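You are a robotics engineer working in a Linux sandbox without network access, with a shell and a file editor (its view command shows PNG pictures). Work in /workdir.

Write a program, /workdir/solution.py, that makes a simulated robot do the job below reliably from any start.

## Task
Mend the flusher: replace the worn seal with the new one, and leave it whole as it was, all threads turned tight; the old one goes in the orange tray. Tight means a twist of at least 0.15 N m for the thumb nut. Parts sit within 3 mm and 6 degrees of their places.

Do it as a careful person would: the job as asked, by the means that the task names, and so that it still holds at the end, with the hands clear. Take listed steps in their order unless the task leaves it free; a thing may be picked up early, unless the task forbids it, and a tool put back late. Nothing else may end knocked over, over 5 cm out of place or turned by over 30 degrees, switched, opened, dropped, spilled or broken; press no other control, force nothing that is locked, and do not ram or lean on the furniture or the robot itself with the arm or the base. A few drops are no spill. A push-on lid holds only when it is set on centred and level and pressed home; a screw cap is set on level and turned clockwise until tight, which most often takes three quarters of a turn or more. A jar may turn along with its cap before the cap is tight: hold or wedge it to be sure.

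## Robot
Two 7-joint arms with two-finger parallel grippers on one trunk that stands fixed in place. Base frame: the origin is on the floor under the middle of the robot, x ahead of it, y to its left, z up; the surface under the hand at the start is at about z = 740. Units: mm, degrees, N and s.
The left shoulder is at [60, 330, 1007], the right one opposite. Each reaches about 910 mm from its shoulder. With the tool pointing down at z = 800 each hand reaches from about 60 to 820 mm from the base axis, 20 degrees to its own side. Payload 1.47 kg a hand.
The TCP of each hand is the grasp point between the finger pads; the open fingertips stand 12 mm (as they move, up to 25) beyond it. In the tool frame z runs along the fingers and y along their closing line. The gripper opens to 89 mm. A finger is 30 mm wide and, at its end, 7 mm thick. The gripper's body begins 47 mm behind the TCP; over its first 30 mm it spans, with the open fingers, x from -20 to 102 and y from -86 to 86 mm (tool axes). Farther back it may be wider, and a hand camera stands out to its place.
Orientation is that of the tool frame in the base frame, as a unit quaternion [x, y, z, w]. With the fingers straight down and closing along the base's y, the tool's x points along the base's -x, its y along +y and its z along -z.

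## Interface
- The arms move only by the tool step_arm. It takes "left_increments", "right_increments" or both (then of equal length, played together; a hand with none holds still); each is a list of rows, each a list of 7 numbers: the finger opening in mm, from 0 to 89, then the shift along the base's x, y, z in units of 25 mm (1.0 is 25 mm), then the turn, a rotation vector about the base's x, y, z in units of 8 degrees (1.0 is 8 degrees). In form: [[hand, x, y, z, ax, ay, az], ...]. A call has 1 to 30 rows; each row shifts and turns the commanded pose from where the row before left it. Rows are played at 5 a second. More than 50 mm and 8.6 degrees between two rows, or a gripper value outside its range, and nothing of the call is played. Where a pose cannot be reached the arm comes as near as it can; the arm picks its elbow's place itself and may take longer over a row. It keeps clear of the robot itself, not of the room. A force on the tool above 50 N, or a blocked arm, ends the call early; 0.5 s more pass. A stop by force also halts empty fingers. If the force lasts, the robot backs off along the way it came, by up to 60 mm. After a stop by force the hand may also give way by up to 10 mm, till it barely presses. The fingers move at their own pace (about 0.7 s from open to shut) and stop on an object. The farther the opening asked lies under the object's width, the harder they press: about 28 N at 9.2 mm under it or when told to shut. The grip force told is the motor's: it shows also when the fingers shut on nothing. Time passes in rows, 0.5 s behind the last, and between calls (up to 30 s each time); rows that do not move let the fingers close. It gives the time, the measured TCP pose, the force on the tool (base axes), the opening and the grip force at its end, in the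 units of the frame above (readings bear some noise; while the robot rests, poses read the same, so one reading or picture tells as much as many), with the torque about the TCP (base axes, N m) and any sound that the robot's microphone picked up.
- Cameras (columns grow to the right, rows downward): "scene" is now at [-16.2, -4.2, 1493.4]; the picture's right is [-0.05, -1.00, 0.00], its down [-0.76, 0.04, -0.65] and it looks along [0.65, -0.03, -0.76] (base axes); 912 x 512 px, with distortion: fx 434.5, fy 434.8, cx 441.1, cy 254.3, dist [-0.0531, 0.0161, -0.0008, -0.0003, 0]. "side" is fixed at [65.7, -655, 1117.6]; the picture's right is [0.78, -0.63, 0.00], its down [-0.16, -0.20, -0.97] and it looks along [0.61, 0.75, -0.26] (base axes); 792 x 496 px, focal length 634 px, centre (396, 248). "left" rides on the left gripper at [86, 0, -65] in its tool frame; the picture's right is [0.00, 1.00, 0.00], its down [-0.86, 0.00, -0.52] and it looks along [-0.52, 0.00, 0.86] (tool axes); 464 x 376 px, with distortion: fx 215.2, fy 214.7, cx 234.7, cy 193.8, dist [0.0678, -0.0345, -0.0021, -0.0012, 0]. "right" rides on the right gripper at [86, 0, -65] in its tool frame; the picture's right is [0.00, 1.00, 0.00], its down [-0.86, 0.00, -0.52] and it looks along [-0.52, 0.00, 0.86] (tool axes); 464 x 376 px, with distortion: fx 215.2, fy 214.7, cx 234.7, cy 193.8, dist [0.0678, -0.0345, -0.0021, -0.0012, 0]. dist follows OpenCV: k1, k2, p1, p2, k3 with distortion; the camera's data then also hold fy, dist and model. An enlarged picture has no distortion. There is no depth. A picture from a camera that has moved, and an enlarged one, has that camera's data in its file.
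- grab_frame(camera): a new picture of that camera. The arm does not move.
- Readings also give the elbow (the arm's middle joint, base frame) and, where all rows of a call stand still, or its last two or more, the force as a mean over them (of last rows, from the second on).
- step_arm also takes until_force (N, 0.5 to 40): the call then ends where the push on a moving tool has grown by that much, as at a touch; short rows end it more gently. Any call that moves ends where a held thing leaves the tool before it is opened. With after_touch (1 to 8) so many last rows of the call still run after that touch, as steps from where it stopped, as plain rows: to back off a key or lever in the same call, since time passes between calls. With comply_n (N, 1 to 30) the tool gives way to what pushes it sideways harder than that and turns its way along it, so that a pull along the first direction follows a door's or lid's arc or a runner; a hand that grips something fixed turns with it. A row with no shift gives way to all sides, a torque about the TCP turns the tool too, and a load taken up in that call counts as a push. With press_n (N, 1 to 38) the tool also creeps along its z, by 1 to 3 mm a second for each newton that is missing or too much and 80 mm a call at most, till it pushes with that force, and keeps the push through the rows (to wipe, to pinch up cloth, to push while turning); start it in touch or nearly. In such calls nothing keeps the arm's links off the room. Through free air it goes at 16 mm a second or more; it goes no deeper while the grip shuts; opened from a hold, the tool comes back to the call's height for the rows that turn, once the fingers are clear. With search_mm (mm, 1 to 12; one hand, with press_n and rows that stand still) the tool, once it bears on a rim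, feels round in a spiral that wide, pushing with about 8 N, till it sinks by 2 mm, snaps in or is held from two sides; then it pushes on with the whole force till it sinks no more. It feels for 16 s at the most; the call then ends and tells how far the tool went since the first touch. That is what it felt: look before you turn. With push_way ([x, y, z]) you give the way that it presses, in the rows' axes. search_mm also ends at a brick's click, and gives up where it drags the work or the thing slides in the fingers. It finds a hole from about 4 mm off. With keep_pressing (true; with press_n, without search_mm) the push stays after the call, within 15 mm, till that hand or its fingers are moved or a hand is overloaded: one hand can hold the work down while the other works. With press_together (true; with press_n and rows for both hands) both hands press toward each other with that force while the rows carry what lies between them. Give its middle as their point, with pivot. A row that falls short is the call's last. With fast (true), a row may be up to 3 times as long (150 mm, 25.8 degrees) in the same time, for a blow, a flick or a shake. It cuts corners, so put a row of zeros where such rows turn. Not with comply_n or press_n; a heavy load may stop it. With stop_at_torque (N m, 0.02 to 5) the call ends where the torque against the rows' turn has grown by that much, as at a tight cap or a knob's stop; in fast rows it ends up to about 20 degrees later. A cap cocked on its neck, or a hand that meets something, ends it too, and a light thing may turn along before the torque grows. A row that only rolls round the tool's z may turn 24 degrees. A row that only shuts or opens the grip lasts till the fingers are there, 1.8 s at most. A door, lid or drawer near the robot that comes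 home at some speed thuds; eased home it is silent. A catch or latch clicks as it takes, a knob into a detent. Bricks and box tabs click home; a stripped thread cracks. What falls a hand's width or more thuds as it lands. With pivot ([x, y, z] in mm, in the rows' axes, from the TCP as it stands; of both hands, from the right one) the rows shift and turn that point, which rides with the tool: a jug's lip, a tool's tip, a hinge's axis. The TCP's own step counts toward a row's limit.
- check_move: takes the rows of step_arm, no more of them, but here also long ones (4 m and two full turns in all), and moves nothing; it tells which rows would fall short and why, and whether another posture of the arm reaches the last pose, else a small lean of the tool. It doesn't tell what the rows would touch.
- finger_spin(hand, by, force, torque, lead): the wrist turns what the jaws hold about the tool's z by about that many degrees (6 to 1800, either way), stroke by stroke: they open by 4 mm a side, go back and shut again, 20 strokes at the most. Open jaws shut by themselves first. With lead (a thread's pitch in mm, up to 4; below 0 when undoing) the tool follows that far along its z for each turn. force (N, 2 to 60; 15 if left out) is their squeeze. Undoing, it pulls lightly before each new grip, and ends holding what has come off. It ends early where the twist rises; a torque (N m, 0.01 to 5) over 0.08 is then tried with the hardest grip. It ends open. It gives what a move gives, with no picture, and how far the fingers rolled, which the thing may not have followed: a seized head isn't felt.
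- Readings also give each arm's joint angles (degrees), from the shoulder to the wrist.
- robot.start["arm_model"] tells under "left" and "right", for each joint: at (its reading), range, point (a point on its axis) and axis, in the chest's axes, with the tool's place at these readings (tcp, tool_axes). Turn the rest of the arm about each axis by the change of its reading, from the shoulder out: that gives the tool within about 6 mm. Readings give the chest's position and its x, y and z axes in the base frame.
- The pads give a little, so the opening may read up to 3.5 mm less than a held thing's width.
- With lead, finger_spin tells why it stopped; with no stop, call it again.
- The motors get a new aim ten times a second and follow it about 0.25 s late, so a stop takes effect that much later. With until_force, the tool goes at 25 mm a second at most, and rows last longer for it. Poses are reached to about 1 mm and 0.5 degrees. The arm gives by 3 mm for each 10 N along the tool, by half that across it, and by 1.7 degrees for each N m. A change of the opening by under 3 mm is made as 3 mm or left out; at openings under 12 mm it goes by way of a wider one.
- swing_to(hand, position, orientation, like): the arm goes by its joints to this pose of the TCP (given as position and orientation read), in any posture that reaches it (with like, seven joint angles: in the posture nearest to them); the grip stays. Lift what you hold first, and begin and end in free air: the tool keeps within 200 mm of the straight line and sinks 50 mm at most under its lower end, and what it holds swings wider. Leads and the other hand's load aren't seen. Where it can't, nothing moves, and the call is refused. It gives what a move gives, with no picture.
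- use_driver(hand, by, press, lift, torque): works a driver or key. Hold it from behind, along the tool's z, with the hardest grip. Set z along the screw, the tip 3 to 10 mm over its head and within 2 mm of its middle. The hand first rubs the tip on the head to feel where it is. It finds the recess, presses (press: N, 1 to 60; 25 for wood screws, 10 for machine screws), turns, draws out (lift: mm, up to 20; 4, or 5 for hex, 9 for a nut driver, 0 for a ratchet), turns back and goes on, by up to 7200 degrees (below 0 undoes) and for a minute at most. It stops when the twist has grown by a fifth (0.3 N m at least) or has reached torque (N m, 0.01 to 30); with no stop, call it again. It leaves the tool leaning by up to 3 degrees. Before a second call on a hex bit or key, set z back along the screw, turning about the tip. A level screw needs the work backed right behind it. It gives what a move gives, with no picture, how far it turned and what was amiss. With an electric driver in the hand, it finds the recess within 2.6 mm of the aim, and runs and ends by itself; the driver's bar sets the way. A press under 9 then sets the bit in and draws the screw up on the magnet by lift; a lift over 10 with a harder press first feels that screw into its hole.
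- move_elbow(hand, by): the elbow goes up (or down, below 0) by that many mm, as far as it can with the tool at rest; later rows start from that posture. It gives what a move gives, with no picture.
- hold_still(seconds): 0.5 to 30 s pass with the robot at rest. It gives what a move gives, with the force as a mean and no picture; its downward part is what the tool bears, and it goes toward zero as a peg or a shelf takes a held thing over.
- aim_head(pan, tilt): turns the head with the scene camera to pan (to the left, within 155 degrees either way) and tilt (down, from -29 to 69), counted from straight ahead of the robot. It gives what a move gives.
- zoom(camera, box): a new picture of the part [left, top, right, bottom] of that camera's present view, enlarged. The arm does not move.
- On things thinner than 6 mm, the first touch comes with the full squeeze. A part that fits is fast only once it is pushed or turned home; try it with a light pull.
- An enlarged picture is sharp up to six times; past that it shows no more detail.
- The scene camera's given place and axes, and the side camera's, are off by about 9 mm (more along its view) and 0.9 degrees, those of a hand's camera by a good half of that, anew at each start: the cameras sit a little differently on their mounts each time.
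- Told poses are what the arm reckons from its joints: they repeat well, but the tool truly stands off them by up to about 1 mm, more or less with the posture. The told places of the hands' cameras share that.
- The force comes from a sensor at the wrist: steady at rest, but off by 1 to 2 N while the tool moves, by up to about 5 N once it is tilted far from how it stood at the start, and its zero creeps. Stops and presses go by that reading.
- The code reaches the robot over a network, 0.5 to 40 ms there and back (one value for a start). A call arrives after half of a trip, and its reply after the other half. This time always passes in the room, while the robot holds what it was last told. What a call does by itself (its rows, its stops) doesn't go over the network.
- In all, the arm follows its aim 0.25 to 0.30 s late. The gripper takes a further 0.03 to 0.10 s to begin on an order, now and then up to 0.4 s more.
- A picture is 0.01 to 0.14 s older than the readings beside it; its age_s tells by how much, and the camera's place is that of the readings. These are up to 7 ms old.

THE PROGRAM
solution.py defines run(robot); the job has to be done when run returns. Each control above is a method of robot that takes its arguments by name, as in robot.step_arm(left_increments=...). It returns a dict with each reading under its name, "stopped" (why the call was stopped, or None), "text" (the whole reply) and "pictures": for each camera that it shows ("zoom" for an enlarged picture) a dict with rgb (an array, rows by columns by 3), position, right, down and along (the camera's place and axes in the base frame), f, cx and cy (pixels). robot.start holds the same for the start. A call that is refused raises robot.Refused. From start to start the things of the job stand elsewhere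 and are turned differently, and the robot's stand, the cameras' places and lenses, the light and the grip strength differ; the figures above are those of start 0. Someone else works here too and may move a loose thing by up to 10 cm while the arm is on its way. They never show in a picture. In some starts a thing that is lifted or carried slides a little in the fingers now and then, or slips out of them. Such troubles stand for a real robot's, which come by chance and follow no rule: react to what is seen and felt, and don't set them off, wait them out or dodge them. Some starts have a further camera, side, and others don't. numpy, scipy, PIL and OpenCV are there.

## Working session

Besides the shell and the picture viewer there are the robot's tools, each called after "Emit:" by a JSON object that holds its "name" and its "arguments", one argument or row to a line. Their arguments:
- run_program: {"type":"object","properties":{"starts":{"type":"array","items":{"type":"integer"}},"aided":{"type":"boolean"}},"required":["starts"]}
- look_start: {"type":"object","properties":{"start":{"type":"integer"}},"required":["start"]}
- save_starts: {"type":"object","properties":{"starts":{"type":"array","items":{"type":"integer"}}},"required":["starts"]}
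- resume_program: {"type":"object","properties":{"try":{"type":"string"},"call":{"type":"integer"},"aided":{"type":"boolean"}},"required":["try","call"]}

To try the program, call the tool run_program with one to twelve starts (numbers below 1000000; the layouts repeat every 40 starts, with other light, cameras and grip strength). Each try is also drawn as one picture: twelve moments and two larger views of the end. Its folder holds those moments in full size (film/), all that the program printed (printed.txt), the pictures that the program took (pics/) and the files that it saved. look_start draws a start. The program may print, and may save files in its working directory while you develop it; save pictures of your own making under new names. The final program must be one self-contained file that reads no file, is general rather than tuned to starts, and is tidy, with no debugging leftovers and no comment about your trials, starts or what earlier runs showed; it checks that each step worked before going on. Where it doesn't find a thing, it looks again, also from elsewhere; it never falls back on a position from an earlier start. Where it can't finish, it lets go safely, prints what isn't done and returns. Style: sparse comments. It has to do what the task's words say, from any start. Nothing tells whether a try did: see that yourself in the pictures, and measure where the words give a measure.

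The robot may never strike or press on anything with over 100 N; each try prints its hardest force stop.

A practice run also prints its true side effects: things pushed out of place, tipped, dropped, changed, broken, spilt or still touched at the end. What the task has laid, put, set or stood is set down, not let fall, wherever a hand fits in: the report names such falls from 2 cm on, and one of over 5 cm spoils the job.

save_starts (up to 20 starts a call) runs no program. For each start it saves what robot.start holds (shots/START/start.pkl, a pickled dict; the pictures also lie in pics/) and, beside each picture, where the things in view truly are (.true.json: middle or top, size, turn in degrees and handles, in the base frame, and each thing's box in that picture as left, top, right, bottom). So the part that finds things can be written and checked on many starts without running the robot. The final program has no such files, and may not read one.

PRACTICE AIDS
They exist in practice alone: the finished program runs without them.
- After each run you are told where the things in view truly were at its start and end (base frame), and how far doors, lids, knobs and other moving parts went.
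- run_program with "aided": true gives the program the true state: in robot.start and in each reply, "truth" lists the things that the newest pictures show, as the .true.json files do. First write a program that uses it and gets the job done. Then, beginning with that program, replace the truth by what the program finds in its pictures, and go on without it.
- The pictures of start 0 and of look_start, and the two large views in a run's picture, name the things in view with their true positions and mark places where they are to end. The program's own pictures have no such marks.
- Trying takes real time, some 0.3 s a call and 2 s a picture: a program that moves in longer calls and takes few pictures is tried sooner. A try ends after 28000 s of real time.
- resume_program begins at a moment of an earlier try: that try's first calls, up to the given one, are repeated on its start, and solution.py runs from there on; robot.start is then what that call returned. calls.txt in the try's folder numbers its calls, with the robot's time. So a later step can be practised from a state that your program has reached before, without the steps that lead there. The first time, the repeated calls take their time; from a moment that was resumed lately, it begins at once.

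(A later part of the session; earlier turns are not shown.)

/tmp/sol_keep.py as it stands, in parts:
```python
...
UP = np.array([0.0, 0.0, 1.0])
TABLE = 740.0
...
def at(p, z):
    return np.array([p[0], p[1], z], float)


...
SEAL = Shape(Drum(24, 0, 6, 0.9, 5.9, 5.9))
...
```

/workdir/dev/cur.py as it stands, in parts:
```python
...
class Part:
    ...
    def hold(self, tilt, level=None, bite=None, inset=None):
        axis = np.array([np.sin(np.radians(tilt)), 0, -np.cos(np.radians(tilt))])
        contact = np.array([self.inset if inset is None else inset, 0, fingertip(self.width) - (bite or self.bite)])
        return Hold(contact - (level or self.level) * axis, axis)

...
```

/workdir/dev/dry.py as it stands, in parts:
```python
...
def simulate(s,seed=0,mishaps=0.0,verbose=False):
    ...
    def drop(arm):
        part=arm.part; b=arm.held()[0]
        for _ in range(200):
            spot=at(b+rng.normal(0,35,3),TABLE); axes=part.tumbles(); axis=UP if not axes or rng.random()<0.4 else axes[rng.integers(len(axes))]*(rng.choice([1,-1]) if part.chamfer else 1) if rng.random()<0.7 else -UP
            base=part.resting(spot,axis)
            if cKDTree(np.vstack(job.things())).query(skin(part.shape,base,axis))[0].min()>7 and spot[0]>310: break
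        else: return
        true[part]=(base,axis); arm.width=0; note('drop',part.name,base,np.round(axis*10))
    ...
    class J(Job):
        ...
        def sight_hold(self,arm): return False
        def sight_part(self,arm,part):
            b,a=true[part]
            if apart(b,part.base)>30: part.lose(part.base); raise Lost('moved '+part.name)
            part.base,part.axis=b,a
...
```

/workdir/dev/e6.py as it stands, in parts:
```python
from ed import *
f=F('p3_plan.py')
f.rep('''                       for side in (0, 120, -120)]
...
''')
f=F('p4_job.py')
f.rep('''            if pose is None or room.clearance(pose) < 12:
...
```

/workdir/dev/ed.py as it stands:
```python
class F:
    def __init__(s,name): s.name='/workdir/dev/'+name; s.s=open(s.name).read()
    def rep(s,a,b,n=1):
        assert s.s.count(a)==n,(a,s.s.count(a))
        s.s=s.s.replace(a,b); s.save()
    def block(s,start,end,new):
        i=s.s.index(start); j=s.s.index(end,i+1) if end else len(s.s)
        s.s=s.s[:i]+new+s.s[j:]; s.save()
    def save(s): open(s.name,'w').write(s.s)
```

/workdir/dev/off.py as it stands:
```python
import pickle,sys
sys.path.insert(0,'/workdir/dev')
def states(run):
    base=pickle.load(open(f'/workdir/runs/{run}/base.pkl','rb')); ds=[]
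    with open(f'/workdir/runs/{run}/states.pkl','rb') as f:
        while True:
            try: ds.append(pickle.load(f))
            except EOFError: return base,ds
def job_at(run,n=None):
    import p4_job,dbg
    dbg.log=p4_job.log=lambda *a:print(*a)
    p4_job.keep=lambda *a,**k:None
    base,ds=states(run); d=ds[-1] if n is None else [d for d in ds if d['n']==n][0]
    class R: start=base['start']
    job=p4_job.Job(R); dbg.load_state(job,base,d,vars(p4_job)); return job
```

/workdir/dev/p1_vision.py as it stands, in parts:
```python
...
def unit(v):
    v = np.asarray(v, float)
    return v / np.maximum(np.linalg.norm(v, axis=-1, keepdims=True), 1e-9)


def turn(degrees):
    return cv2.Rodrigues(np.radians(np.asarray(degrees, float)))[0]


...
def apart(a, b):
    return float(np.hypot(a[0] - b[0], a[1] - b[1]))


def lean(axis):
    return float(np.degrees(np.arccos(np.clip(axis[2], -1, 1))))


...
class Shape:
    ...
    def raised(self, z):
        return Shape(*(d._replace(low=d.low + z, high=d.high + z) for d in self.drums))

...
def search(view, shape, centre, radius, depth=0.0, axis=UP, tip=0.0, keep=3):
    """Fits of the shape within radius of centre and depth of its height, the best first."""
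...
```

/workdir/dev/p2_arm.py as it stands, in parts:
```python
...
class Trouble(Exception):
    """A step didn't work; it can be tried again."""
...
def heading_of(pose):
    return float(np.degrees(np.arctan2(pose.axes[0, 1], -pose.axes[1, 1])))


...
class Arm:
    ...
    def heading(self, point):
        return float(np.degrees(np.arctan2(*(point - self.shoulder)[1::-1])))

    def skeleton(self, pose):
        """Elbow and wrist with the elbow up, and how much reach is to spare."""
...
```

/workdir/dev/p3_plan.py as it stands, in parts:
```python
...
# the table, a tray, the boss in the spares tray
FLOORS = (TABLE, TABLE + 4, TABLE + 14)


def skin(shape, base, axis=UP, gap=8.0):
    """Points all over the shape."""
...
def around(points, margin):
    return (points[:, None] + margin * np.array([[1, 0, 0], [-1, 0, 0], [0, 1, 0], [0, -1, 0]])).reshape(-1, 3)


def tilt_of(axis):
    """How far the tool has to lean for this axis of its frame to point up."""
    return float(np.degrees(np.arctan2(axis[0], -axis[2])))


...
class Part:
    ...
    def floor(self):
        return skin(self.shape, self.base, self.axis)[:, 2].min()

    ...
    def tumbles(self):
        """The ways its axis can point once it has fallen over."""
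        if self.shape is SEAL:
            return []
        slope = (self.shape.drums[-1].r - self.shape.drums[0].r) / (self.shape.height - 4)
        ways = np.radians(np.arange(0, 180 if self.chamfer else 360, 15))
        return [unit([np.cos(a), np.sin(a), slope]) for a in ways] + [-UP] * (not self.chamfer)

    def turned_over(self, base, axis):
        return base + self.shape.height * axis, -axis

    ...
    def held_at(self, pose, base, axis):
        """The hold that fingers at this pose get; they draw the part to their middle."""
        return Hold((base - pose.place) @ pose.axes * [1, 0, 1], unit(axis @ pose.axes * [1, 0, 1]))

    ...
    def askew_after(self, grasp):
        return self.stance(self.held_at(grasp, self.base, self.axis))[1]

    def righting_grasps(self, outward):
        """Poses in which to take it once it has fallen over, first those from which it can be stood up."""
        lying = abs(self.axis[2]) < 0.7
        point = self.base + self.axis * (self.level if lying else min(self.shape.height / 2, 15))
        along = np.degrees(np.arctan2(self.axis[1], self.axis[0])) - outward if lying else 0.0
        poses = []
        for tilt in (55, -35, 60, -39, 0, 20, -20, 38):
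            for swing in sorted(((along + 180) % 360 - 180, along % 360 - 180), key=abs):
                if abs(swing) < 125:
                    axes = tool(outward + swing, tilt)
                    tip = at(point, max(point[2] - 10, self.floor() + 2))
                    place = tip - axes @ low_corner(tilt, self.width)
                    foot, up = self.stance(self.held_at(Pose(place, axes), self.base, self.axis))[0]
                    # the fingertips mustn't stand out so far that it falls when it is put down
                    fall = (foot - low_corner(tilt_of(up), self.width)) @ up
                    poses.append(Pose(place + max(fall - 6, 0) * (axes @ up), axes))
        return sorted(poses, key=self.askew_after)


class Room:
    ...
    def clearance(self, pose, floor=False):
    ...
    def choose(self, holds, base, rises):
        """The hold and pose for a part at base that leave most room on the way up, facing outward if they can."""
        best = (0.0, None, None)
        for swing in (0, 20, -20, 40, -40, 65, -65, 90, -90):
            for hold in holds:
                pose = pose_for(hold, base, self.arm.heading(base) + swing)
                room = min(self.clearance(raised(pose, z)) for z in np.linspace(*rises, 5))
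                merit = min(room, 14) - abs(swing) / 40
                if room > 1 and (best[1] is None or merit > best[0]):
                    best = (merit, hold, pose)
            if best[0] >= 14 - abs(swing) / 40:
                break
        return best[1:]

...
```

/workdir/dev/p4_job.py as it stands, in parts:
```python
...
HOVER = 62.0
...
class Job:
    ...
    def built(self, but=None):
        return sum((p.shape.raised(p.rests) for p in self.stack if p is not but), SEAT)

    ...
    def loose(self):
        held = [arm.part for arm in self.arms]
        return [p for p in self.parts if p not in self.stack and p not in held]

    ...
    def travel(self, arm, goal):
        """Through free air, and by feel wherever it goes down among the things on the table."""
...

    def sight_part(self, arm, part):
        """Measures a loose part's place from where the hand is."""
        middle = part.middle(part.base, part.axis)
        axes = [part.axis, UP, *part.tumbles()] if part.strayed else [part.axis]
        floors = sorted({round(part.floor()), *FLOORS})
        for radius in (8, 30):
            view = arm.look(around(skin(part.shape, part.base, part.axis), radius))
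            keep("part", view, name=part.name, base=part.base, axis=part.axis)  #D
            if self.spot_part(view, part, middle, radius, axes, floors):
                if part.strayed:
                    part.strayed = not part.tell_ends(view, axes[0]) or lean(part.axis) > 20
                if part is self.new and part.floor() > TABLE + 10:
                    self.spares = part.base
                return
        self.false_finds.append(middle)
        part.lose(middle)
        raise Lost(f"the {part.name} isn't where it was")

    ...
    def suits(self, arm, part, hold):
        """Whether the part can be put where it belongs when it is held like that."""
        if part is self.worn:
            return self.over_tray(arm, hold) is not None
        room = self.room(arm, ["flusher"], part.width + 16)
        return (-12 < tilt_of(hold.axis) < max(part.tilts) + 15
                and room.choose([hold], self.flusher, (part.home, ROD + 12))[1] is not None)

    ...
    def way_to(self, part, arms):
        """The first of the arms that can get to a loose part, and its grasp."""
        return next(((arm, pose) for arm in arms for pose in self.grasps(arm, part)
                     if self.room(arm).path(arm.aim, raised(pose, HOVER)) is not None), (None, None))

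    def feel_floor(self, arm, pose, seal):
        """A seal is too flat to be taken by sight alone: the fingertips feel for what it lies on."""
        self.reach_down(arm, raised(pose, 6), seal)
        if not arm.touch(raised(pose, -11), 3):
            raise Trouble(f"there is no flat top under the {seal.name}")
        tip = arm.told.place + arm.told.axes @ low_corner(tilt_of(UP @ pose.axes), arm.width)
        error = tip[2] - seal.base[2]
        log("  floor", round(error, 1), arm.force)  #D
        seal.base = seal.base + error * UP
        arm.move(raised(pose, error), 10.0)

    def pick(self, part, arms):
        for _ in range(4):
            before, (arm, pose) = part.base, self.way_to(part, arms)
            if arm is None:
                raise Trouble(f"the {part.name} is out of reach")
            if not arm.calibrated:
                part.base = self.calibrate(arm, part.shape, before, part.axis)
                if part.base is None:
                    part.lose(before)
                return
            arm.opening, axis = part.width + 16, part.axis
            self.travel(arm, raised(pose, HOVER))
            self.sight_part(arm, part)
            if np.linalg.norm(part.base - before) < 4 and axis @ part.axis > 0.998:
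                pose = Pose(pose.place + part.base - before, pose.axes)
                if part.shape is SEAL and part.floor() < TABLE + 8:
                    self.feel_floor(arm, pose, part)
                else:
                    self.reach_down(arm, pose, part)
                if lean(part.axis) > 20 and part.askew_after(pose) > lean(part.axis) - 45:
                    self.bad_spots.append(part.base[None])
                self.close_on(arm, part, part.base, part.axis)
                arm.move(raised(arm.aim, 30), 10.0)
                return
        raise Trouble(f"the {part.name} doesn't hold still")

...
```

```bash
cd /workdir/dev; cat > fk.py <<'EOF'
"""Least distance of the arm's links (from the joint readings) to the leaflet, call by call."""
import sys,re,pickle,numpy as np,off,p4_job,io,contextlib
from p4_job import *
np.set_printoptions(precision=0,suppress=True,linewidth=200)
def chain(start,side,q):
    m=start['arm_model'][side]; P=np.array(m['point']+[m['tcp']],float); A=np.array(m['axis'],float)
    for i in range(7):
        R=turn(A[i]*(q[i]-m['at'][i])); P[i+1:]=P[i]+(P[i+1:]-P[i])@R.T; A[i+1:]=A[i+1:]@R.T
    return start['chest position']+P@np.array(start['chest axes'])
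def gaps(run):
    base,ds=off.states(run); tree=cKDTree(base['leaflet'][:len(base['leaflet'])//2]); out=[]; last={}
    for l in open(f'/workdir/runs/{run}/trace.txt'):
        w=l.split(); side=w[3]; q=np.array(re.search(r'j\[(.*?)\]',l).group(1).split(),float)
        best=(999,)
        for s in np.linspace(0,1,8):
            P=chain(base['start'],side,q+(last.get(side,q)-q)*s)
            for name,a,b in(('upper',1,3),('fore',3,5),('wrist',5,6),('hand',6,7)):
                pts=np.linspace(P[a],P[b] if name!='hand' else (P[6]+P[7])/2,10); best=min(best,(tree.query(pts)[0].min(),name,round(s,1)))
        last[side]=q; out.append((best,l[:200].rstrip()))
    return out
if __name__=='__main__':
    for run in sys.argv[1:]:
        print(run)
        for b,l in sorted(gaps(run))[:7]: print('  ',round(b[0]),b[1:],l[:190])
EOF
PYTHONPATH=.:$PYTHONPATH python3 fk.py 056_start315 056_start318 056_start314 056_start330
```

```text
056_start315
   78 ('fore', np.float64(0.0)) 201 477.7 step_arm left n24 g64 d[   0.     0.  -116.9] p[662.6, -152.4, 809.9] F[-0.4, 0.5, 0.5] T[-0.01, -0.04, 0.04] w64.0 j[ 21.  56.  22.  76.  -7.  19. -24.] None []
   78 ('fore', np.float64(0.0)) 202 479.6 step_arm left n1 g36 d[0. 0. 0.] p[661.9, -153.6, 810.5] F[-0.6, 0.1, 0.9] T[-0.04, -0.01, 0.02] w43.5 j[ 21.  56.  22.  76.  -7.  19. -24.] None []
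   78 ('fore', np.float64(0.0)) 203 480.4 step_arm left n1 g36 d[ 0.2 -0.3 -0.6] p[661.9, -153.6, 810.4] F[-0.9, 0.6, 2.0] T[-0.05, -0.01, 0.02] w43.5 j[ 21.  56.  22.  76.  -7.  19. -24.] None []
   78 ('fore', np.float64(1.0)) 204 485.5 step_arm left n23 g36 d[  0.    0.  111.1] p[662.5, -153.1, 920.5] F[-0.2, 0.5, 0.4] T[-0.02, -0.02, 0.02] w43.5 j[ 20.  46.  24.  75.  -5.  30. -23.] None []
   99 ('fore', np.float64(0.0)) 186 455.9 step_arm left n7 g89 d[  0.3  -0.2 -44.6] p[664.9, -159.1, 921.7] F[-0.3, 0.4, 0.5] T[-0.03, -0.04, 0.03] w88.8 j[ 21.  63.  47.  45. -46.  64. -36.] None []
   99 ('fore', np.float64(1.0)) 189 461.4 step_arm left n13 g89 d[-2.4 -0.8 -0.3] p[662.3, -160.1, 921.3] F[0.1, 0.3, 0.4] T[-0.02, 0.01, 0.01] w88.8 j[ 24.  60.  36.  47. -35.  61.  62.] None []
   99 ('fore', np.float64(0.0)) 192 465.6 step_arm left n7 g89 d[ 5.8  2.8 -0.1] p[668.1, -157.1, 922.2] F[-0.1, 0.4, 0.5] T[-0.04, -0.01, 0.01] w88.8 j[ 23.  62.  40.  45. -39.  63.  13.] None []
056_start318
   1 ('hand', np.float64(0.4)) 622 1292.4 swing_to right n1 g0 d[0 0 0] p[330.0, -450.1, 1132.1] F[0.6, -0.5, 0.1] T[0.05, 0.1, 0.02] w39.2 j[-41. -34.  11. 120.   6.  94.  -8.] None []
   37 ('hand', np.float64(0.9)) 709 1481.9 step_arm right n20 g10 d[  47.4 -549.7    0. ] p[361.7, -741.7, 849.0] F[-5.2, 9.9, 4.1] T[-0.52, -0.4, 0.13] w22.0 j[ 101.  -58. -133.   64.  -29.  108.   18.] None []
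   65 ('hand', np.float64(0.9)) 734 1520.9 step_arm right n10 g10 d[-135.4 -225.7    0. ] p[162.5, -219.4, 967.8] F[0.3, -0.7, -0.3] T[0.06, 0.04, -0.03] w20.8 j[ 88. -76. -54. 153. -15.  99.  82.] None []
   68 ('fore', np.float64(0.0)) 746 1560.6 step_arm right n23 g10 d[  0.   0. -27.] p[466.6, -734.4, 773.8] F[0.7, -1.4, -0.1] T[0.06, 0.12, -0.12] w20.8 j[  4.  53. -45.  96.  -6.  52. 108.] stopped in row 15 (right hand)
   68 ('fore', np.float64(0.0)) 747 1561.6 step_arm right n1 g36 d[0. 0. 0.] p[466.6, -734.3, 773.8] F[0.6, -1.2, -0.6] T[0.07, 0.11, -0.12] w36.0 j[  4.  53. -45.  96.  -6.  52. 108.] None []
   68 ('fore', np.float64(1.0)) 748 1563.2 step_arm right n5 g36 d[ 0.  0. 62.] p[465.8, -733.9, 835.5] F[0.4, -1.1, -0.6] T[0.08, 0.09, -0.09] w36.4 j[  6.  47. -48.  97.  -8.  57. 106.] None []
   71 ('fore', np.float64(0.0)) 745 1557.1 step_arm right n4 g10 d[  0.   -0.  -17.1] p[466.1, -733.6, 788.6] F[0.6, -1.1, -0.6] T[0.06, 0.11, -0.1] w20.8 j[  4.  52. -45.  97.  -7.  53. 108.] None []
056_start314
   57 ('hand', np.float64(0.7)) 557 1130.4 step_arm right n9 g45 d[  0.   0. 346.] p[404.4, -535.7, 1182.0] F[-0.1, 0.1, -0.2] T[0.02, -0.03, -0.01] w45.9 j[-12. -49.  -6. 146. -56.  42.  64.] None []
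   63 ('fore', np.float64(0.0)) 303 656.5 step_arm right n13 g60 d[  0.1   0.2 -61.9] p[544.3, -559.4, 777.4] F[0.4, 0.8, -0.3] T[-0.09, 0.07, 0.03] w58.3 j[-31.  65.  39.  68. -65. 111. 155.] None []
   63 ('fore', np.float64(0.0)) 304 657.4 step_arm right n1 g32 d[0. 0. 0.] p[544.3, -559.4, 777.5] F[0.3, 0.5, -0.3] T[-0.07, 0.07, 0.01] w43.1 j[-31.  65.  39.  68. -65. 111. 155.] None []
   63 ('fore', np.float64(1.0)) 305 658.6 step_arm right n3 g32 d[ 0.  0. 30.] p[543.8, -558.8, 806.8] F[0.5, 0.4, -0.6] T[-0.05, 0.08, -0.01] w43.1 j[-32.  63.  41.  68. -65. 113. 154.] None []
   67 ('hand', np.float64(0.6)) 552 1122.5 step_arm right n30 g45 d[   0.3    0.4 -149. ] p[405.1, -535.7, 879.5] F[0.0, 0.4, -0.1] T[-0.01, -0.01, -0.05] w45.9 j[ -15.  -16.   -8.  163. -128.   36.  148.] None []
   72 ('fore', np.float64(0.0)) 125 365.4 step_arm right n23 g46 d[  0.   0. -27.] p[429.6, 170.5, 812.3] F[-0.2, 0.0, 0.8] T[-0.02, -0.04, 0.01] w57.4 j[ 37.  41.  22.  87. -17.  55.  10.] stopped in row 14 (right hand): 
   72 ('fore', np.float64(0.0)) 126 366.4 step_arm right n1 g72 d[0. 0. 0.] p[429.6, 170.5, 812.2] F[0.1, 0.2, 0.2] T[-0.02, 0.02, 0.01] w71.9 j[ 37.  41.  22.  87. -17.  55.  10.] None []
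056_start330
   77 ('wrist', np.float64(0.7)) 307 664.9 step_arm right n12 g32 d[86.2 34.4  0.1] p[485.0, -490.3, 948.4] F[-0.5, 0.6, -0.3] T[-0.07, -0.05, 0.06] w43.9 j[-47.  34.  43.  83. -24. 108.  -0.] None []
   79 ('fore', np.float64(0.0)) 169 435.4 step_arm right n23 g12 d[  0.   0. -27.] p[551.3, -470.1, 789.2] F[-0.4, 0.0, 0.2] T[-0.03, -0.09, 0.0] w24.1 j[-14.  23.  -2. 119.   1.  38.  -1.] stopped in row 14 (right hand): 
   79 ('fore', np.float64(0.0)) 170 436.4 step_arm right n1 g38 d[0. 0. 0.] p[551.2, -470.1, 789.2] F[-0.3, 0.1, -0.4] T[-0.03, -0.06, 0.01] w38.0 j[-14.  23.  -2. 119.   1.  38.  -1.] None []
   79 ('fore', np.float64(1.0)) 171 437.9 step_arm right n5 g38 d[ 0.  0. 62.] p[550.2, -470.6, 851.3] F[-0.5, 0.0, -0.1] T[-0.01, -0.06, 0.01] w38.0 j[-13.  16.  -3. 117.   1.  47.  -0.] None []
   81 ('fore', np.float64(0.0)) 382 797.0 step_arm right n13 g40 d[ -0.   -0.  -62.9] p[551.0, -469.7, 789.0] F[-0.1, 0.3, 0.1] T[-0.05, -0.03, 0.02] w39.6 j[-18.  23.   2. 119.  -2.  38.   1.] None []
   81 ('fore', np.float64(0.0)) 383 797.9 step_arm right n1 g12 d[0. 0. 0.] p[551.0, -469.5, 788.2] F[-0.2, 0.1, -0.1] T[-0.03, -0.04, 0.02] w24.1 j[-18.  23.   2. 119.  -2.  38.   1.] None []
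   81 ('fore', np.float64(1.0)) 384 799.1 step_arm right n3 g12 d[ 0.  0. 30.] p[550.6, -469.5, 818.8] F[-0.5, 0.3, -0.6] T[-0.06, -0.07, 0.03] w24.1 j[-18.  19.   2. 118.  -1.  42.   1.] None []
```

```bash
cd /workdir/runs; grep -H "leant" 0[3-5]*/log.txt | cut -c1-260; head -5 052_start300/calls.txt | cut -c1-200; grep -E "^(33[0-9]|34[0-4]) " 056_start315/trace.txt | cut -c1-230; grep -E "^(61[4-9]|62[0-7]) " 056_start318/trace.txt | cut -c1-230;  grep -E "^(55[0-9]|56[0-2]) " 056_start314/trace.txt | cut -c1-230
```

```text
056_start315/log.txt:[336 676s]       # step_arm {} | None ['the right forearm leant on something, up to 7 N'] [615.0, -390.4, 838.0] 64.0 [ -2.  17.  -1. 127.  73.  10. -87.]
1 3.2 s swing_to
2 6.6 s swing_to
3 7.7 s aim_head
4 7.8 s grab_frame
5 9.7 s step_arm
330 667.3 step_arm right n5 g64 d[ 53.1 111.2   0. ] p[520.2, -498.1, 936.6] F[-0.4, -0.2, -0.5] T[0.03, -0.07, 0.01] w64.0 j[-15.  -3.  -9. 130.  17.  40. -34.] None []
331 668.9 step_arm right n5 g64 d[ 53.3 111.1  -9.1] p[574.4, -386.8, 927.6] F[-0.7, 0.1, -0.9] T[0.04, -0.14, -0.03] w64.0 j[ -7.   0.  -5. 132.  48.  33. -84.] None []
332 673.2 step_arm right n19 g64 d[ -0.1  -0.1 -90.1] p[574.3, -387.3, 837.6] F[-0.5, 0.1, -0.8] T[0.03, -0.12, -0.02] w64.0 j[  -8.   12.   -2.  132.   67.   25. -103.] None []
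333 674.2 hold_still right n1 g0 d[0 0 0] p[574.1, -387.3, 837.7] F[-0.6, 0.0, -0.9] T[0.04, -0.12, -0.02] w64.0 j[  -8.   12.   -2.  132.   67.   25. -103.] None []
336 676.0 step_arm right n3 g64 d[40.6 -2.6 -0.2] p[615.0, -390.4, 838.0] F[-0.4, -0.1, -0.7] T[0.02, -0.12, 0.0] w64.0 j[ -2.  17.  -1. 127.  73.  10. -87.] None ['the right forearm leant on something, up to 7 N']
337 677.0 hold_still right n1 g0 d[0 0 0] p[614.8, -390.0, 838.0] F[-0.3, 0.0, -1.0] T[0.03, -0.11, 0.0] w64.0 j[ -2.  17.  -1. 127.  73.  10. -87.] None []
339 677.9 step_arm right n1 g64 d[-0.2  0.7  0. ] p[614.7, -389.0, 837.1] F[-0.2, -0.1, -0.7] T[0.04, -0.08, 0.01] w64.0 j[ -2.  17.  -0. 127.  73.  10. -87.] None []
340 681.1 step_arm right n13 g64 d[ -0.   -0.1 -62.3] p[614.8, -389.5, 775.1] F[-0.4, 0.0, -0.8] T[0.01, -0.11, 0.0] w64.0 j[  -6.   27.    4.  121.   96.    8. -112.] None []
341 682.8 step_arm right n1 g36 d[0. 0. 0.] p[614.7, -389.7, 775.3] F[-0.4, 0.0, -0.6] T[0.0, -0.11, -0.01] w44.0 j[  -6.   27.    4.  121.   96.    8. -112.] None []
342 684.0 step_arm right n3 g36 d[ 0.  0. 30.] p[614.3, -389.1, 804.7] F[-0.1, 0.0, -1.4] T[0.03, -0.11, 0.01] w44.0 j[  -5.   22.    3.  124.   85.    8. -100.] None []
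343 685.4 step_arm right n4 g36 d[ 0.  0. 90.] p[613.8, -388.7, 894.7] F[0.0, 0.1, -1.5] T[0.02, -0.11, 0.01] w44.0 j[  1.   9.  -6. 130.  53.  14. -67.] None []
344 686.8 step_arm right n4 g36 d[14.7 99.8 24.4] p[629.6, -289.1, 919.4] F[-0.1, 0.5, -0.7] T[-0.02, -0.06, -0.03] w44.0 j[  4.   9.  -2. 124.  48.  25. -74.] None []
614 1276.5 step_arm right n5 g36 d[ 0.  0. 62.] p[343.5, 60.5, 831.1] F[-0.8, 0.9, -0.4] T[-0.03, -0.11, -0.11] w36.0 j[ -32.   37.   78.  146. -158.   33.  125.] None []
615 1277.6 hold_still right n1 g0 d[0 0 0] p[343.5, 60.5, 830.9] F[-0.8, 0.8, -0.4] T[-0.02, -0.11, -0.1] w36.0 j[ -32.   37.   78.  146. -158.   33.  125.] None []
618 1281.6 step_arm right n2 g38 d[ 0. 70.  0.] p[343.4, 130.3, 830.8] F[-0.5, 0.3, -0.5] T[0.0, -0.12, -0.05] w39.2 j[ -12.   38.   69.  135. -136.   36.  120.] None []
619 1284.1 step_arm right n10 g38 d[ -0.1   0.  391.2] p[343.1, 130.2, 1222.8] F[-0.4, 0.6, -0.1] T[-0.07, -0.06, -0.04] w39.2 j[-51.  34. 131. 113. -60.  52.  52.] None []
620 1287.7 step_arm right n15 g38 d[ -13.2 -580.3   -0.2] p[329.4, -450.2, 1221.8] F[0.3, -0.5, 0.0] T[0.06, 0.04, 0.02] w39.2 j[-97.  60. 146.  93. -41. 133.  57.] None []
621 1288.9 step_arm right n3 g38 d[  0.1   0.  -89.9] p[330.3, -449.9, 1131.6] F[0.2, -0.5, 0.2] T[0.05, 0.04, 0.03] w39.2 j[-101.   73.  144.  114.  -45.  126.   61.] None []
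622 1292.4 swing_to right n1 g0 d[0 0 0] p[330.0, -450.1, 1132.1] F[0.6, -0.5, 0.1] T[0.05, 0.1, 0.02] w39.2 j[-41. -34.  11. 120.   6.  94.  -8.] None []
623 1295.3 step_arm right n10 g38 d[-70.6 399.6   0. ] p[258.9, -50.2, 1132.5] F[0.8, -1.1, -0.4] T[0.08, 0.12, -0.06] w39.2 j[-30. -10.  74.  90.  10. 118.  14.] None []
624 1301.9 step_arm right n30 g38 d[  42.6   56.2 -131.8] p[300.8, 7.1, 1000.0] F[0.6, -0.5, -0.6] T[0.01, 0.13, -0.04] w39.2 j[ -1.  28.  68.  93. -15. 105.  30.] None []
625 1308.5 step_arm right n30 g38 d[  43.4   55.1 -131.5] p[343.6, 61.0, 868.1] F[0.6, -0.8, -0.6] T[0.03, 0.11, -0.05] w39.2 j[ 17.  51.  56.  80. -29. 102.  25.] None []
626 1310.8 step_arm right n9 g38 d[ 12.2  15.9 -34.7] p[355.5, 77.0, 832.6] F[0.8, -0.8, -0.7] T[0.02, 0.12, -0.09] w39.2 j[ 22.  59.  53.  71. -33. 104.  22.] None []
627 1312.1 move_elbow right n1 g0 d[0 0 0] p[355.3, 77.1, 832.9] F[0.5, -0.4, -0.7] T[-0.03, 0.08, -0.03] w39.2 j[ 40.  48.  22.  73. -12.  98.   9.] None ['right hand out of reach, approached as far as the arm can: row 1']
550 1107.9 step_arm right n9 g45 d[-61.7  21.1 345.4] p[404.9, -535.9, 1176.8] F[0.0, 0.7, 0.0] T[0.0, -0.01, -0.06] w45.9 j[-47. -53.  18. 150. -16.  26.  35.] None []
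551 1114.5 step_arm right n30 g45 d[   0.     0.1 -147.9] p[404.7, -535.8, 1029.8] F[-0.1, 0.4, 0.0] T[0.0, 0.0, -0.04] w45.9 j[-59. -51.  34. 170. -18.  -0.  48.] None []
552 1122.5 step_arm right n30 g45 d[   0.3    0.4 -149. ] p[405.1, -535.7, 879.5] F[0.0, 0.4, -0.1] T[-0.01, -0.01, -0.05] w45.9 j[ -15.  -16.   -8.  163. -128.   36.  148.] None []
553 1124.9 step_arm right n9 g45 d[ -0.1   0.4 -43.4] p[405.1, -535.5, 837.1] F[0.2, 0.3, 0.1] T[0.02, 0.01, -0.05] w45.9 j[ -12.   -6.   -8.  162. -136.   42.  161.] None []
554 1125.9 hold_still right n1 g0 d[0 0 0] p[405.4, -535.8, 836.4] F[0.0, 0.0, -0.2] T[0.02, -0.02, 0.0] w45.9 j[ -12.   -6.   -8.  162. -136.   42.  161.] None []
557 1130.4 step_arm right n9 g45 d[  0.   0. 346.] p[404.4, -535.7, 1182.0] F[-0.1, 0.1, -0.2] T[0.02, -0.03, -0.01] w45.9 j[-12. -49.  -6. 146. -56.  42.  64.] None []
558 1132.8 step_arm right n9 g45 d[-75.1  85.4 -50. ] p[330.4, -449.6, 1131.5] F[-0.4, 0.6, 0.6] T[-0.06, -0.05, 0.02] w45.9 j[ 12. -38. -22. 120. -13.  95.  16.] None []
559 1134.0 step_arm right n3 g45 d[ 58.6 -69.1   0. ] p[389.1, -519.7, 1132.1] F[-0.4, 1.0, 0.8] T[-0.13, -0.06, 0.01] w45.9 j[ 12. -22. -32. 108. -11.  91.  11.] None []
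560 1140.5 step_arm right n30 g45 d[   9.5  -11.2 -148.8] p[397.5, -531.1, 981.3] F[-0.3, 0.5, 1.0] T[-0.04, -0.03, 0.01] w45.9 j[ 11. -20. -38. 130. -13.  66.  11.] None []
561 1147.1 step_arm right n30 g45 d[  10.3  -10.6 -146.9] p[407.2, -543.3, 834.3] F[-0.4, 0.7, 0.9] T[-0.08, -0.06, 0.02] w45.9 j[ 12.   1. -44. 140.   1.  39.  -1.] None []
562 1148.1 step_arm right n2 g45 d[ 0.9  1.2 -4.8] p[407.9, -541.9, 829.7] F[-0.4, 0.6, 1.1] T[-0.06, -0.06, 0.01] w45.9 j[ 12.   2. -44. 141.   2.  38.  -1.] None []
```

```bash
cd /workdir/dev; cat > e7.py <<'EOF'
from ed import *
f=F('p3_plan.py')
f.rep('''        if self.shape is SEAL:
            return []
        slope = (self.shape.drums[-1].r - self.shape.drums[0].r) / (self.shape.height - 4)
        ways = np.radians(np.arange(0, 180 if self.chamfer else 360, 15))
        return [unit([np.cos(a), np.sin(a), slope]) for a in ways] + [-UP] * (not self.chamfer)
''','''        ends_alike = self.chamfer or self.shape is SEAL
        slope = (self.shape.drums[-1].r - self.shape.drums[0].r) / (self.shape.height - 4)
        ways = np.radians(np.arange(0, 180 if ends_alike else 360, 15))
        return [unit([np.cos(a), np.sin(a), slope]) for a in ways] + [-UP] * (not ends_alike)
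''')
f.rep('''        """The hold that fingers at this pose get; they draw the part to their middle."""
''','''        """The hold that fingers at this pose get; they draw the part to their middle. A seal goes either way up."""
        if self.shape is SEAL and axis @ pose.axes @ [0.2, 0, -1] < 0:
            base, axis = self.turned_over(base, axis)
''')
f.rep('''tip = at(point, max(point[2] - 10, self.floor() + 2))''','''tip = at(point, max(point[2] - (20 if self.shape is SEAL else 10), self.floor() + 2))''')
f=F('p4_job.py')
f.rep('''    def sight_part(self, arm, part):
        """Measures a loose part's place from where the hand is."""
        middle = part.middle(part.base, part.axis)
        axes = [part.axis, UP, *part.tumbles()] if part.strayed else [part.axis]
''','''    def sight_part(self, arm, part, afresh=True):
        """Measures a loose part's place from where the hand is."""
        middle = part.middle(part.base, part.axis)
        axes = [part.axis, UP, *part.tumbles()] if part.strayed and afresh else [part.axis]
''')
f.rep('''        for _ in range(4):
            before, (arm, pose) = part.base, self.way_to(part, arms)''','''        for count in range(5):
            before, (arm, pose) = part.base, self.way_to(part, arms)''')
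f.rep('''            self.travel(arm, raised(pose, HOVER))
            self.sight_part(arm, part)
''','''            self.travel(arm, raised(pose, HOVER))
            self.sight_part(arm, part, count < 2)
''')
f.rep('''                if part.shape is SEAL and part.floor() < TABLE + 8:
''','''                if part.shape is SEAL and part.floor() < TABLE + 8 and lean(part.axis) < 20:
''')
f.rep('''-12 < tilt_of(hold.axis) < max(part.tilts) + 15
''','''-12 < tilt_of(hold.axis) < min(max(part.tilts) + 15, 50)
''')
f=F('dry.py')
f.rep("def sight_part(self,arm,part):","def sight_part(self,arm,part,afresh=True):")
f.rep("if part.chamfer else 1) if rng.random()<0.7 else -UP","if part.chamfer else 1) if rng.random()<0.7 else -UP if part.shape is not SEAL else UP")
EOF
PYTHONPATH=. python3 e7.py; python3 build.py resume 056_start333 356 ''
```

```text
1838 lines
```

Emit:
{"name": "resume_program", "arguments": {
  "try": "056_start333",
  "call": 356,
  "aided": true
}}

```text
start 333: the program ran to its end; ended at 751 s after 11 calls; force stops 0; side effects: none; picture: runs/057_start333/film.png
truly, at the start (base frame, mm): valve seat middle [656.0, -115.0, 813.0], turned 146.0 degrees; new seal middle [699.0, -523.0, 757.0], turned 97.0 degrees; valve cage middle [656.0, -115.0, 816.0], turned 146.0 degrees; thumb nut middle [656.0, -115.0, 864.0], turned 146.0 degrees; rod cap middle [656.0, -115.0, 884.0], turned 146.0 degrees; worn seal middle [656.0, -115.0, 793.0], turned 146.0 degrees; orange tray top [653.0, 106.0, 744.0], turned 81.0 degrees; flusher leaflet middle [447.0, -141.0, 873.0], turned 89.0 degrees
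truly, at the end (base frame, mm): 
truly, parts that move: green mailer right outer wall turns from 90 (shut) to 0 (open) degrees: -0 at the start, -0 to -0 on the way, -0 at the end; green mailer right inner wall turns from 90 (shut) to 0 (open) degrees: 0 at the start, 0 to 0 on the way, 0 at the end
Trying again: the new seal is out of reach.
Trying again: the new seal is out of reach.
Trying again: the new seal is out of reach.
Stopped: the new seal is out of reach.
Not done: the new seal isn't in its place.
Not done: the lift tube isn't in its place.
Not done: the float isn't in its place.
Not done: the valve cage isn't in its place.
Not done: the thumb nut isn't in its place.
Not done: the rod cap isn't in its place.
```

```bash
cd /workdir/dev; head -20 ../runs/057_start333/log.txt | cut -c1-250; cat > t23.py <<'EOF'
import off,p4_job,numpy as np
from p4_job import *
np.set_printoptions(precision=1,suppress=True,linewidth=200)
job=off.job_at('057_start333')
part=job.new; print(part.base,part.axis,job.cage.base)
for arm in job.arms:
    room=job.room(arm,[part],part.width+16); print(arm.side, arm.heading(part.base))
    for g in part.righting_grasps(arm.heading(part.base)):
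        print(g.place, round(heading_of(g)), round(tilt_of(UP@g.axes)), part.askew_after(g), [round(room.clearance(raised(g,z))) for z in (0,31,62)], round(arm.skeleton(g)[2]))
EOF
PYTHONPATH=.:$PYTHONPATH python3 t23.py
```

```text
[0 731s] survey right err [0.4 0.4] err [ -54.5 -274.7] tilt 90 err [1.4 3.7] None
[357 732s] STEP [] []
[360 735s]   spot new seal 150 1 0.0
[360 735s]   spot new seal 150 12 0.0
[363 741s]   spot new seal 150 1 0.0
[363 741s]   spot new seal 150 12 (0.55, (0.0), ([-0.5,  0.8,  0. ]), 'err [ 0.4 -1.   1. ] tilt 90')
[363 741s] STEP [] []
[363 741s] TROUBLE the new seal is out of reach
[363 741s] STEP [] []
[363 741s] TROUBLE the new seal is out of reach
[363 741s] STEP [] []
[363 741s] TROUBLE the new seal is out of reach
[363 741s] STEP [] []
[363 741s] TROUBLE the new seal is out of reach
[363 741s] Traceback (most recent call last):
  File "solution.py", line 1831, in run
    job.work()
    ~~~~~~~~^^
  File "solution.py", line 1790, in work
    if not self.step():
survey right at [ 656.4 -114.6  740. ] at [ 698.5 -523.7  754. ] at [654.4 109.7 744. ] None
[ 766.  -245.6  764. ] [-0.5  0.8  0. ] [ 710.6 -230.1  740. ]
left -39.185916100920515
[ 754.5 -227.3  769.7] -58 55 0 [-100, -100, -100] -26
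[ 773.3 -257.1  771.6] -58 -35 0 [-100, -100, -100] -347
[ 754.5 -227.3  768.6] -58 60 0 [-100, -100, -100] -26
[ 773.6 -257.7  771.5] -58 -39 0 [-100, -100, -100] -364
[ 764.4 -243.   767.2] -58 0 90 [-100, -100, -100] -183
[ 767.7 -248.2  771. ] -58 20 90 [-100, -100, -100] -114
[ 761.1 -237.8  771. ] -58 -20 90 [-100, -100, -100] -262
[ 763.1 -240.9  771.6] -58 38 90 [-100, -100, -100] -58
right 6.827358691435311
[ 754.5 -227.3  769.7] -58 55 0 [-30, -23, -3] 66
[ 774.4 -258.8  769.6] 122 55 0 [-100, -100, -100] -124
[ 773.3 -257.1  771.6] -58 -35 0 [-100, -100, -100] -71
[ 755.5 -229.   771.7] 122 -35 0 [-16, -7, -3] 64
[ 754.5 -227.3  768.6] -58 60 0 [-38, -29, -16] 63
[ 774.3 -258.8  768.6] 122 60 0 [-100, -100, -100] -138
[ 773.6 -257.7  771.5] -58 -39 0 [-100, -100, -100] -81
[ 755.2 -228.4  771.6] 122 -39 0 [-19, -9, -3] 66
[ 764.4 -243.   767.2] -58 0 90 [-7, -3, -4] 15
[ 764.4 -243.   767.2] 122 0 90 [-7, -3, -4] 15
[ 767.7 -248.2  771. ] -58 20 90 [-16, -4, 5] 44
[ 761.1 -237.8  771. ] 122 20 90 [-100, -100, -100] -23
[ 761.1 -237.8  771. ] -58 -20 90 [-100, -100, -100] -23
[ 767.7 -248.2  771. ] 122 -20 90 [-16, -4, 5] 44
[ 763.1 -240.9  771.6] -58 38 90 [-19, -8, 0] 62
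[ 765.7 -245.1  771.6] 122 38 90 [-100, -100, -100] -70
```

```bash
cd /workdir/dev; cat > t24.py <<'EOF'
import dry,io,contextlib,pickle,p4_job
from p4_job import *
from multiprocessing import Pool
def one(s,seed):
    with contextlib.redirect_stdout(io.StringIO()) as out: job=dry.simulate(s,seed,0.12,'job')
    if isinstance(job,str): return job
    last=[l for l in out.getvalue().split('\n') if 'TROUBLE' in l][-1].strip()
    part=next((p for p in job.parts if p.name in last),None)
    if part is None or 'reach' not in last: return f'{s}/{seed} FAIL {last}'
    why=[]
    for p in job.loose():
        if p is part: continue
        b,p.base=p.base,None
        if job.way_to(part,job.arms)[0]: why.append(p.name)
        p.base=b
    for k in('flusher','leaflet','tray','spares'):
        b=getattr(job,k); setattr(job,k,b+[2000,0,0])
        if job.way_to(part,job.arms)[0]: why.append(k)
        setattr(job,k,b)
    gaps={k:round(cKDTree(v).query(skin(part.shape,part.base,part.axis))[0].min()) for k,v in(('fl',skin(job.built(),job.flusher)),('leaf',job.leaflet)) if len(v)}
    return f'{s}/{seed} FAIL {last} lean {lean(part.axis):.0f} at {part.base.round()} {why} {gaps}'
if __name__=='__main__':
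    with Pool(2) as p: R=p.starmap(one,[(s,k) for s in range(120,160) for k in range(4)],1)
    print(sum(' ok ' in r for r in R),len(R))
    for r in R:
        if ' ok ' not in r: print(r[:250])
EOF
time PYTHONPATH=.:$PYTHONPATH python3 t24.py
```

```text
124 160
121/1 FAIL TROUBLE the worn seal is out of reach lean 90 at [534.  53. 764.] ['float'] {'fl': 92, 'leaf': 235}
122/3 FAIL TROUBLE the thumb nut is out of reach lean 0 at [430. 300. 740.] ['flusher'] {'fl': 17, 'leaf': 353}
124/1 FAIL TROUBLE the lift tube is out of reach lean 0 at [489. 614. 740.] [] {'fl': 447, 'leaf': 463}
125/2 FAIL TROUBLE the new seal is out of reach lean 90 at [528. 279. 764.] ['flusher'] {'fl': 11, 'leaf': 316}
125/3 FAIL TROUBLE the new seal is out of reach lean 90 at [577. 183. 764.] ['flusher'] {'fl': 7, 'leaf': 234}
126/2 FAIL TROUBLE the float is out of reach lean 90 at [470. 144. 762.] ['valve cage', 'flusher'] {'fl': 23, 'leaf': 397}
127/3 FAIL TROUBLE the thumb nut is out of reach lean 90 at [618. 137. 754.] ['flusher'] {'fl': 13, 'leaf': 140}
128/1 FAIL TROUBLE the lift tube is out of reach lean 101 at [539. 473. 762.] ['spares'] {'fl': 195, 'leaf': 285}
128/2 FAIL TROUBLE the lift tube is out of reach lean 101 at [497. 229. 762.] ['rod cap'] {'fl': 110, 'leaf': 288}
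130/1 FAIL TROUBLE the lift tube is out of reach lean 101 at [ 807. -239.  762.] ['leaflet'] {'fl': 106, 'leaf': 237}
130/2 FAIL TROUBLE the float is out of reach lean 90 at [ 637. -286.  762.] ['valve cage', 'leaflet'] {'fl': 110, 'leaf': 80}
131/3 FAIL TROUBLE the new seal is out of reach lean 90 at [550. 374. 764.] ['flusher', 'spares'] {'fl': 8, 'leaf': 199}
133/3 FAIL TROUBLE the thumb nut is out of reach lean 180 at [ 649. -204.  752.] ['flusher', 'leaflet'] {'fl': 19, 'leaf': 86}
134/3 FAIL TROUBLE the new seal is out of reach lean 90 at [722. 301. 764.] ['flusher', 'spares'] {'fl': 16, 'leaf': 138}
135/0 FAIL TROUBLE the lift tube is out of reach lean 101 at [402.  80. 762.] ['float'] {'fl': 63, 'leaf': 359}
136/0 FAIL TROUBLE the worn seal is out of reach lean 90 at [843. -47. 764.] [] {'fl': 139, 'leaf': 9}
137/0 FAIL TROUBLE the rod cap is out of reach lean 90 at [342.  34. 751.] ['flusher'] {'fl': 12, 'leaf': 438}
140/2 FAIL TROUBLE the new seal is out of reach lean 0 at [770. 188. 740.] ['flusher'] {'fl': 14, 'leaf': 9}
142/0 FAIL TROUBLE the rod cap is out of reach lean 0 at [784. 194. 740.] ['flusher'] {'fl': 10, 'leaf': 55}
142/2 FAIL TROUBLE the thumb nut is out of reach lean 0 at [646. 248. 740.] ['flusher'] {'fl': 15, 'leaf': 187}
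143/0 FAIL TROUBLE the lift tube is out of reach lean 101 at [461. 325. 762.] ['valve cage'] {'fl': 54, 'leaf': 346}
143/2 FAIL TROUBLE the rod cap is out of reach lean 0 at [507. 196. 740.] ['flusher'] {'fl': 12, 'leaf': 337}
144/1 FAIL TROUBLE the rod cap is out of reach lean 180 at [529. 305. 757.] ['flusher'] {'fl': 13, 'leaf': 240}
144/2 FAIL TROUBLE the new seal is out of reach lean 90 at [492. 446. 764.] ['flusher', 'spares'] {'fl': 18, 'leaf': 272}
146/0 FAIL TROUBLE the float is out of reach lean 90 at [450.  66. 762.] ['valve cage', 'flusher'] {'fl': 10, 'leaf': 374}
146/3 FAIL TROUBLE the rod cap is out of reach lean 0 at [468. 108. 740.] ['flusher'] {'fl': 12, 'leaf': 380}
148/3 FAIL TROUBLE the rod cap is out of reach lean 0 at [599.  84. 740.] ['flusher'] {'fl': 8, 'leaf': 225}
151/1 FAIL TROUBLE the new seal is out of reach lean 90 at [637. 287. 764.] ['flusher'] {'fl': 11, 'leaf': 197}
153/0 FAIL TROUBLE the new seal is out of reach lean 90 at [558. 236. 764.] ['float', 'spares'] {'fl': 64, 'leaf': 228}
153/1 FAIL TROUBLE the new seal is out of reach lean 90 at [578. 218. 764.] ['spares'] {'fl': 49, 'leaf': 209}
154/3 FAIL TROUBLE the lift tube had to be put down where it was
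155/3 FAIL TROUBLE the thumb nut is out of reach lean 90 at [ 721. -203.  755.] ['flusher'] {'fl': 16, 'leaf': 195}
158/0 FAIL TROUBLE the worn seal is out of reach lean 90 at [672. -62. 764.] ['lift tube'] {'fl': 25, 'leaf': 93}
158/3 FAIL TROUBLE the worn seal is out of reach lean 90 at [767.   4. 764.] [] {'fl': 86, 'leaf': 183}
159/1 FAIL TROUBLE the new seal is out of reach lean 90 at [439. 103. 764.] ['valve cage', 'flusher'] {'fl': 23, 'leaf': 365}
159/3 FAIL TROUBLE the lift tube is out of reach lean 101 at [565. 159. 762.] ['flusher'] {'fl': 7, 'leaf': 220}
real	5m46.757s
user	11m18.277s
sys	0m0.422s
```

```bash
cd /workdir/dev; cat > e8.py <<'EOF'
from ed import *
f=F('p3_plan.py')
f.rep('''        for swing in (0, 20, -20, 40, -40, 65, -65, 90, -90):
            for hold in holds:''','''        for swing in SWINGS:
            for hold in holds:''')
f.rep('''FLOORS = (TABLE, TABLE + 4, TABLE + 14)
''','''FLOORS = (TABLE, TABLE + 4, TABLE + 14)
# turns of the hand from facing outward
SWINGS = (0, 20, -20, 40, -40, 65, -65, 90, -90, 120, -120, 150, -150)
''')
f.rep('''        along = np.degrees(np.arctan2(self.axis[1], self.axis[0])) - outward if lying else 0.0
        poses = []
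        for tilt in (55, -35, 60, -39, 0, 20, -20, 38):
            for swing in sorted(((along + 180) % 360 - 180, along % 360 - 180), key=abs):
                if abs(swing) < 125:
                    axes''','''        along = np.degrees(np.arctan2(self.axis[1], self.axis[0])) - outward
        swings = sorted(((along + 180) % 360 - 180, along % 360 - 180), key=abs)
        poses = []
        for tilt in (55, -35, 60, -39, 0, 20, -20, 38):
            upright = abs(tilt) < 25
            for swing in swings if lying else SWINGS if upright else [0]:
                if abs(swing) < (160 if upright else 125):
                    axes''')
f=F('p4_job.py')
f.rep('''            if arm is None:
                raise Trouble(f"the {part.name} is out of reach")
''','''            if arm is None:
                self.pick(self.in_the_way(part, arms), arms)
                return
''')
f.rep('''    def feel_floor(self, arm, pose, seal):''','''    def in_the_way(self, part, arms):
        """A neighbour to move away from a part that can't be got at."""
        self.bad_spots.append(around(part.base[None], 85))
        for other in sorted(self.loose(), key=lambda other: apart(other.base, part.base)):
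            if other not in (part, self.worn) and apart(other.base, part.base) < 120 and self.way_to(other, arms)[0]:
                return other
        raise Trouble(f"the {part.name} is out of reach")

    def feel_floor(self, arm, pose, seal):''')
f=F('dry.py')
f.rep("rng.random()<0.4 else axes","rng.random()<(0.9 if part.shape is SEAL else 0.4) else axes")
EOF
PYTHONPATH=. python3 e8.py; time PYTHONPATH=.:$PYTHONPATH python3 t24.py; python3 dry.py "list(range(120,160))" > dry_c.txt; diff <(cut -d' ' -f1-6 dry_a.txt | head -40) <(cut -d' ' -f1-6 dry_c.txt)
```

```text
146 160
125/2 FAIL TROUBLE the lift tube is out of reach lean 101 at [416. 238. 762.] ['flusher'] {'fl': 9, 'leaf': 403}
127/3 FAIL TROUBLE the thumb nut is out of reach lean 90 at [618. 137. 754.] ['flusher'] {'fl': 13, 'leaf': 140}
128/1 FAIL TROUBLE the lift tube is out of reach lean 101 at [539. 473. 762.] ['spares'] {'fl': 195, 'leaf': 285}
136/0 FAIL TROUBLE the worn seal is out of reach lean 90 at [784. -29. 764.] ['tray'] {'fl': 79, 'leaf': 8}
136/3 FAIL TROUBLE the worn seal is out of reach lean 90 at [821. -49. 764.] ['leaflet', 'tray'] {'fl': 115, 'leaf': 11}
137/0 FAIL TROUBLE the rod cap is out of reach lean 90 at [342.  34. 751.] ['flusher'] {'fl': 12, 'leaf': 438}
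142/0 FAIL TROUBLE the rod cap is out of reach lean 0 at [784. 194. 740.] ['flusher'] {'fl': 10, 'leaf': 55}
143/3 FAIL TROUBLE the rod cap is out of reach lean 90 at [504. 261. 751.] ['flusher'] {'fl': 9, 'leaf': 339}
144/1 FAIL TROUBLE the rod cap is out of reach lean 180 at [529. 305. 757.] ['flusher'] {'fl': 13, 'leaf': 240}
144/2 FAIL TROUBLE the new seal is out of reach lean 90 at [559. 384. 764.] ['flusher', 'spares'] {'fl': 10, 'leaf': 205}
148/3 FAIL TROUBLE the rod cap is out of reach lean 0 at [599.  84. 740.] ['flusher'] {'fl': 8, 'leaf': 225}
154/3 FAIL TROUBLE the lift tube had to be put down where it was
155/3 FAIL TROUBLE the thumb nut is out of reach lean 90 at [ 721. -203.  755.] ['flusher'] {'fl': 16, 'leaf': 195}
159/3 FAIL TROUBLE the lift tube is out of reach lean 101 at [565. 159. 762.] ['flusher'] {'fl': 7, 'leaf': 220}
39c39
< 158/0 ok picks 12 len 16
---
> 158/0 ok picks 12 len 15
real	6m5.309s
user	12m1.994s
sys	0m0.491s
```

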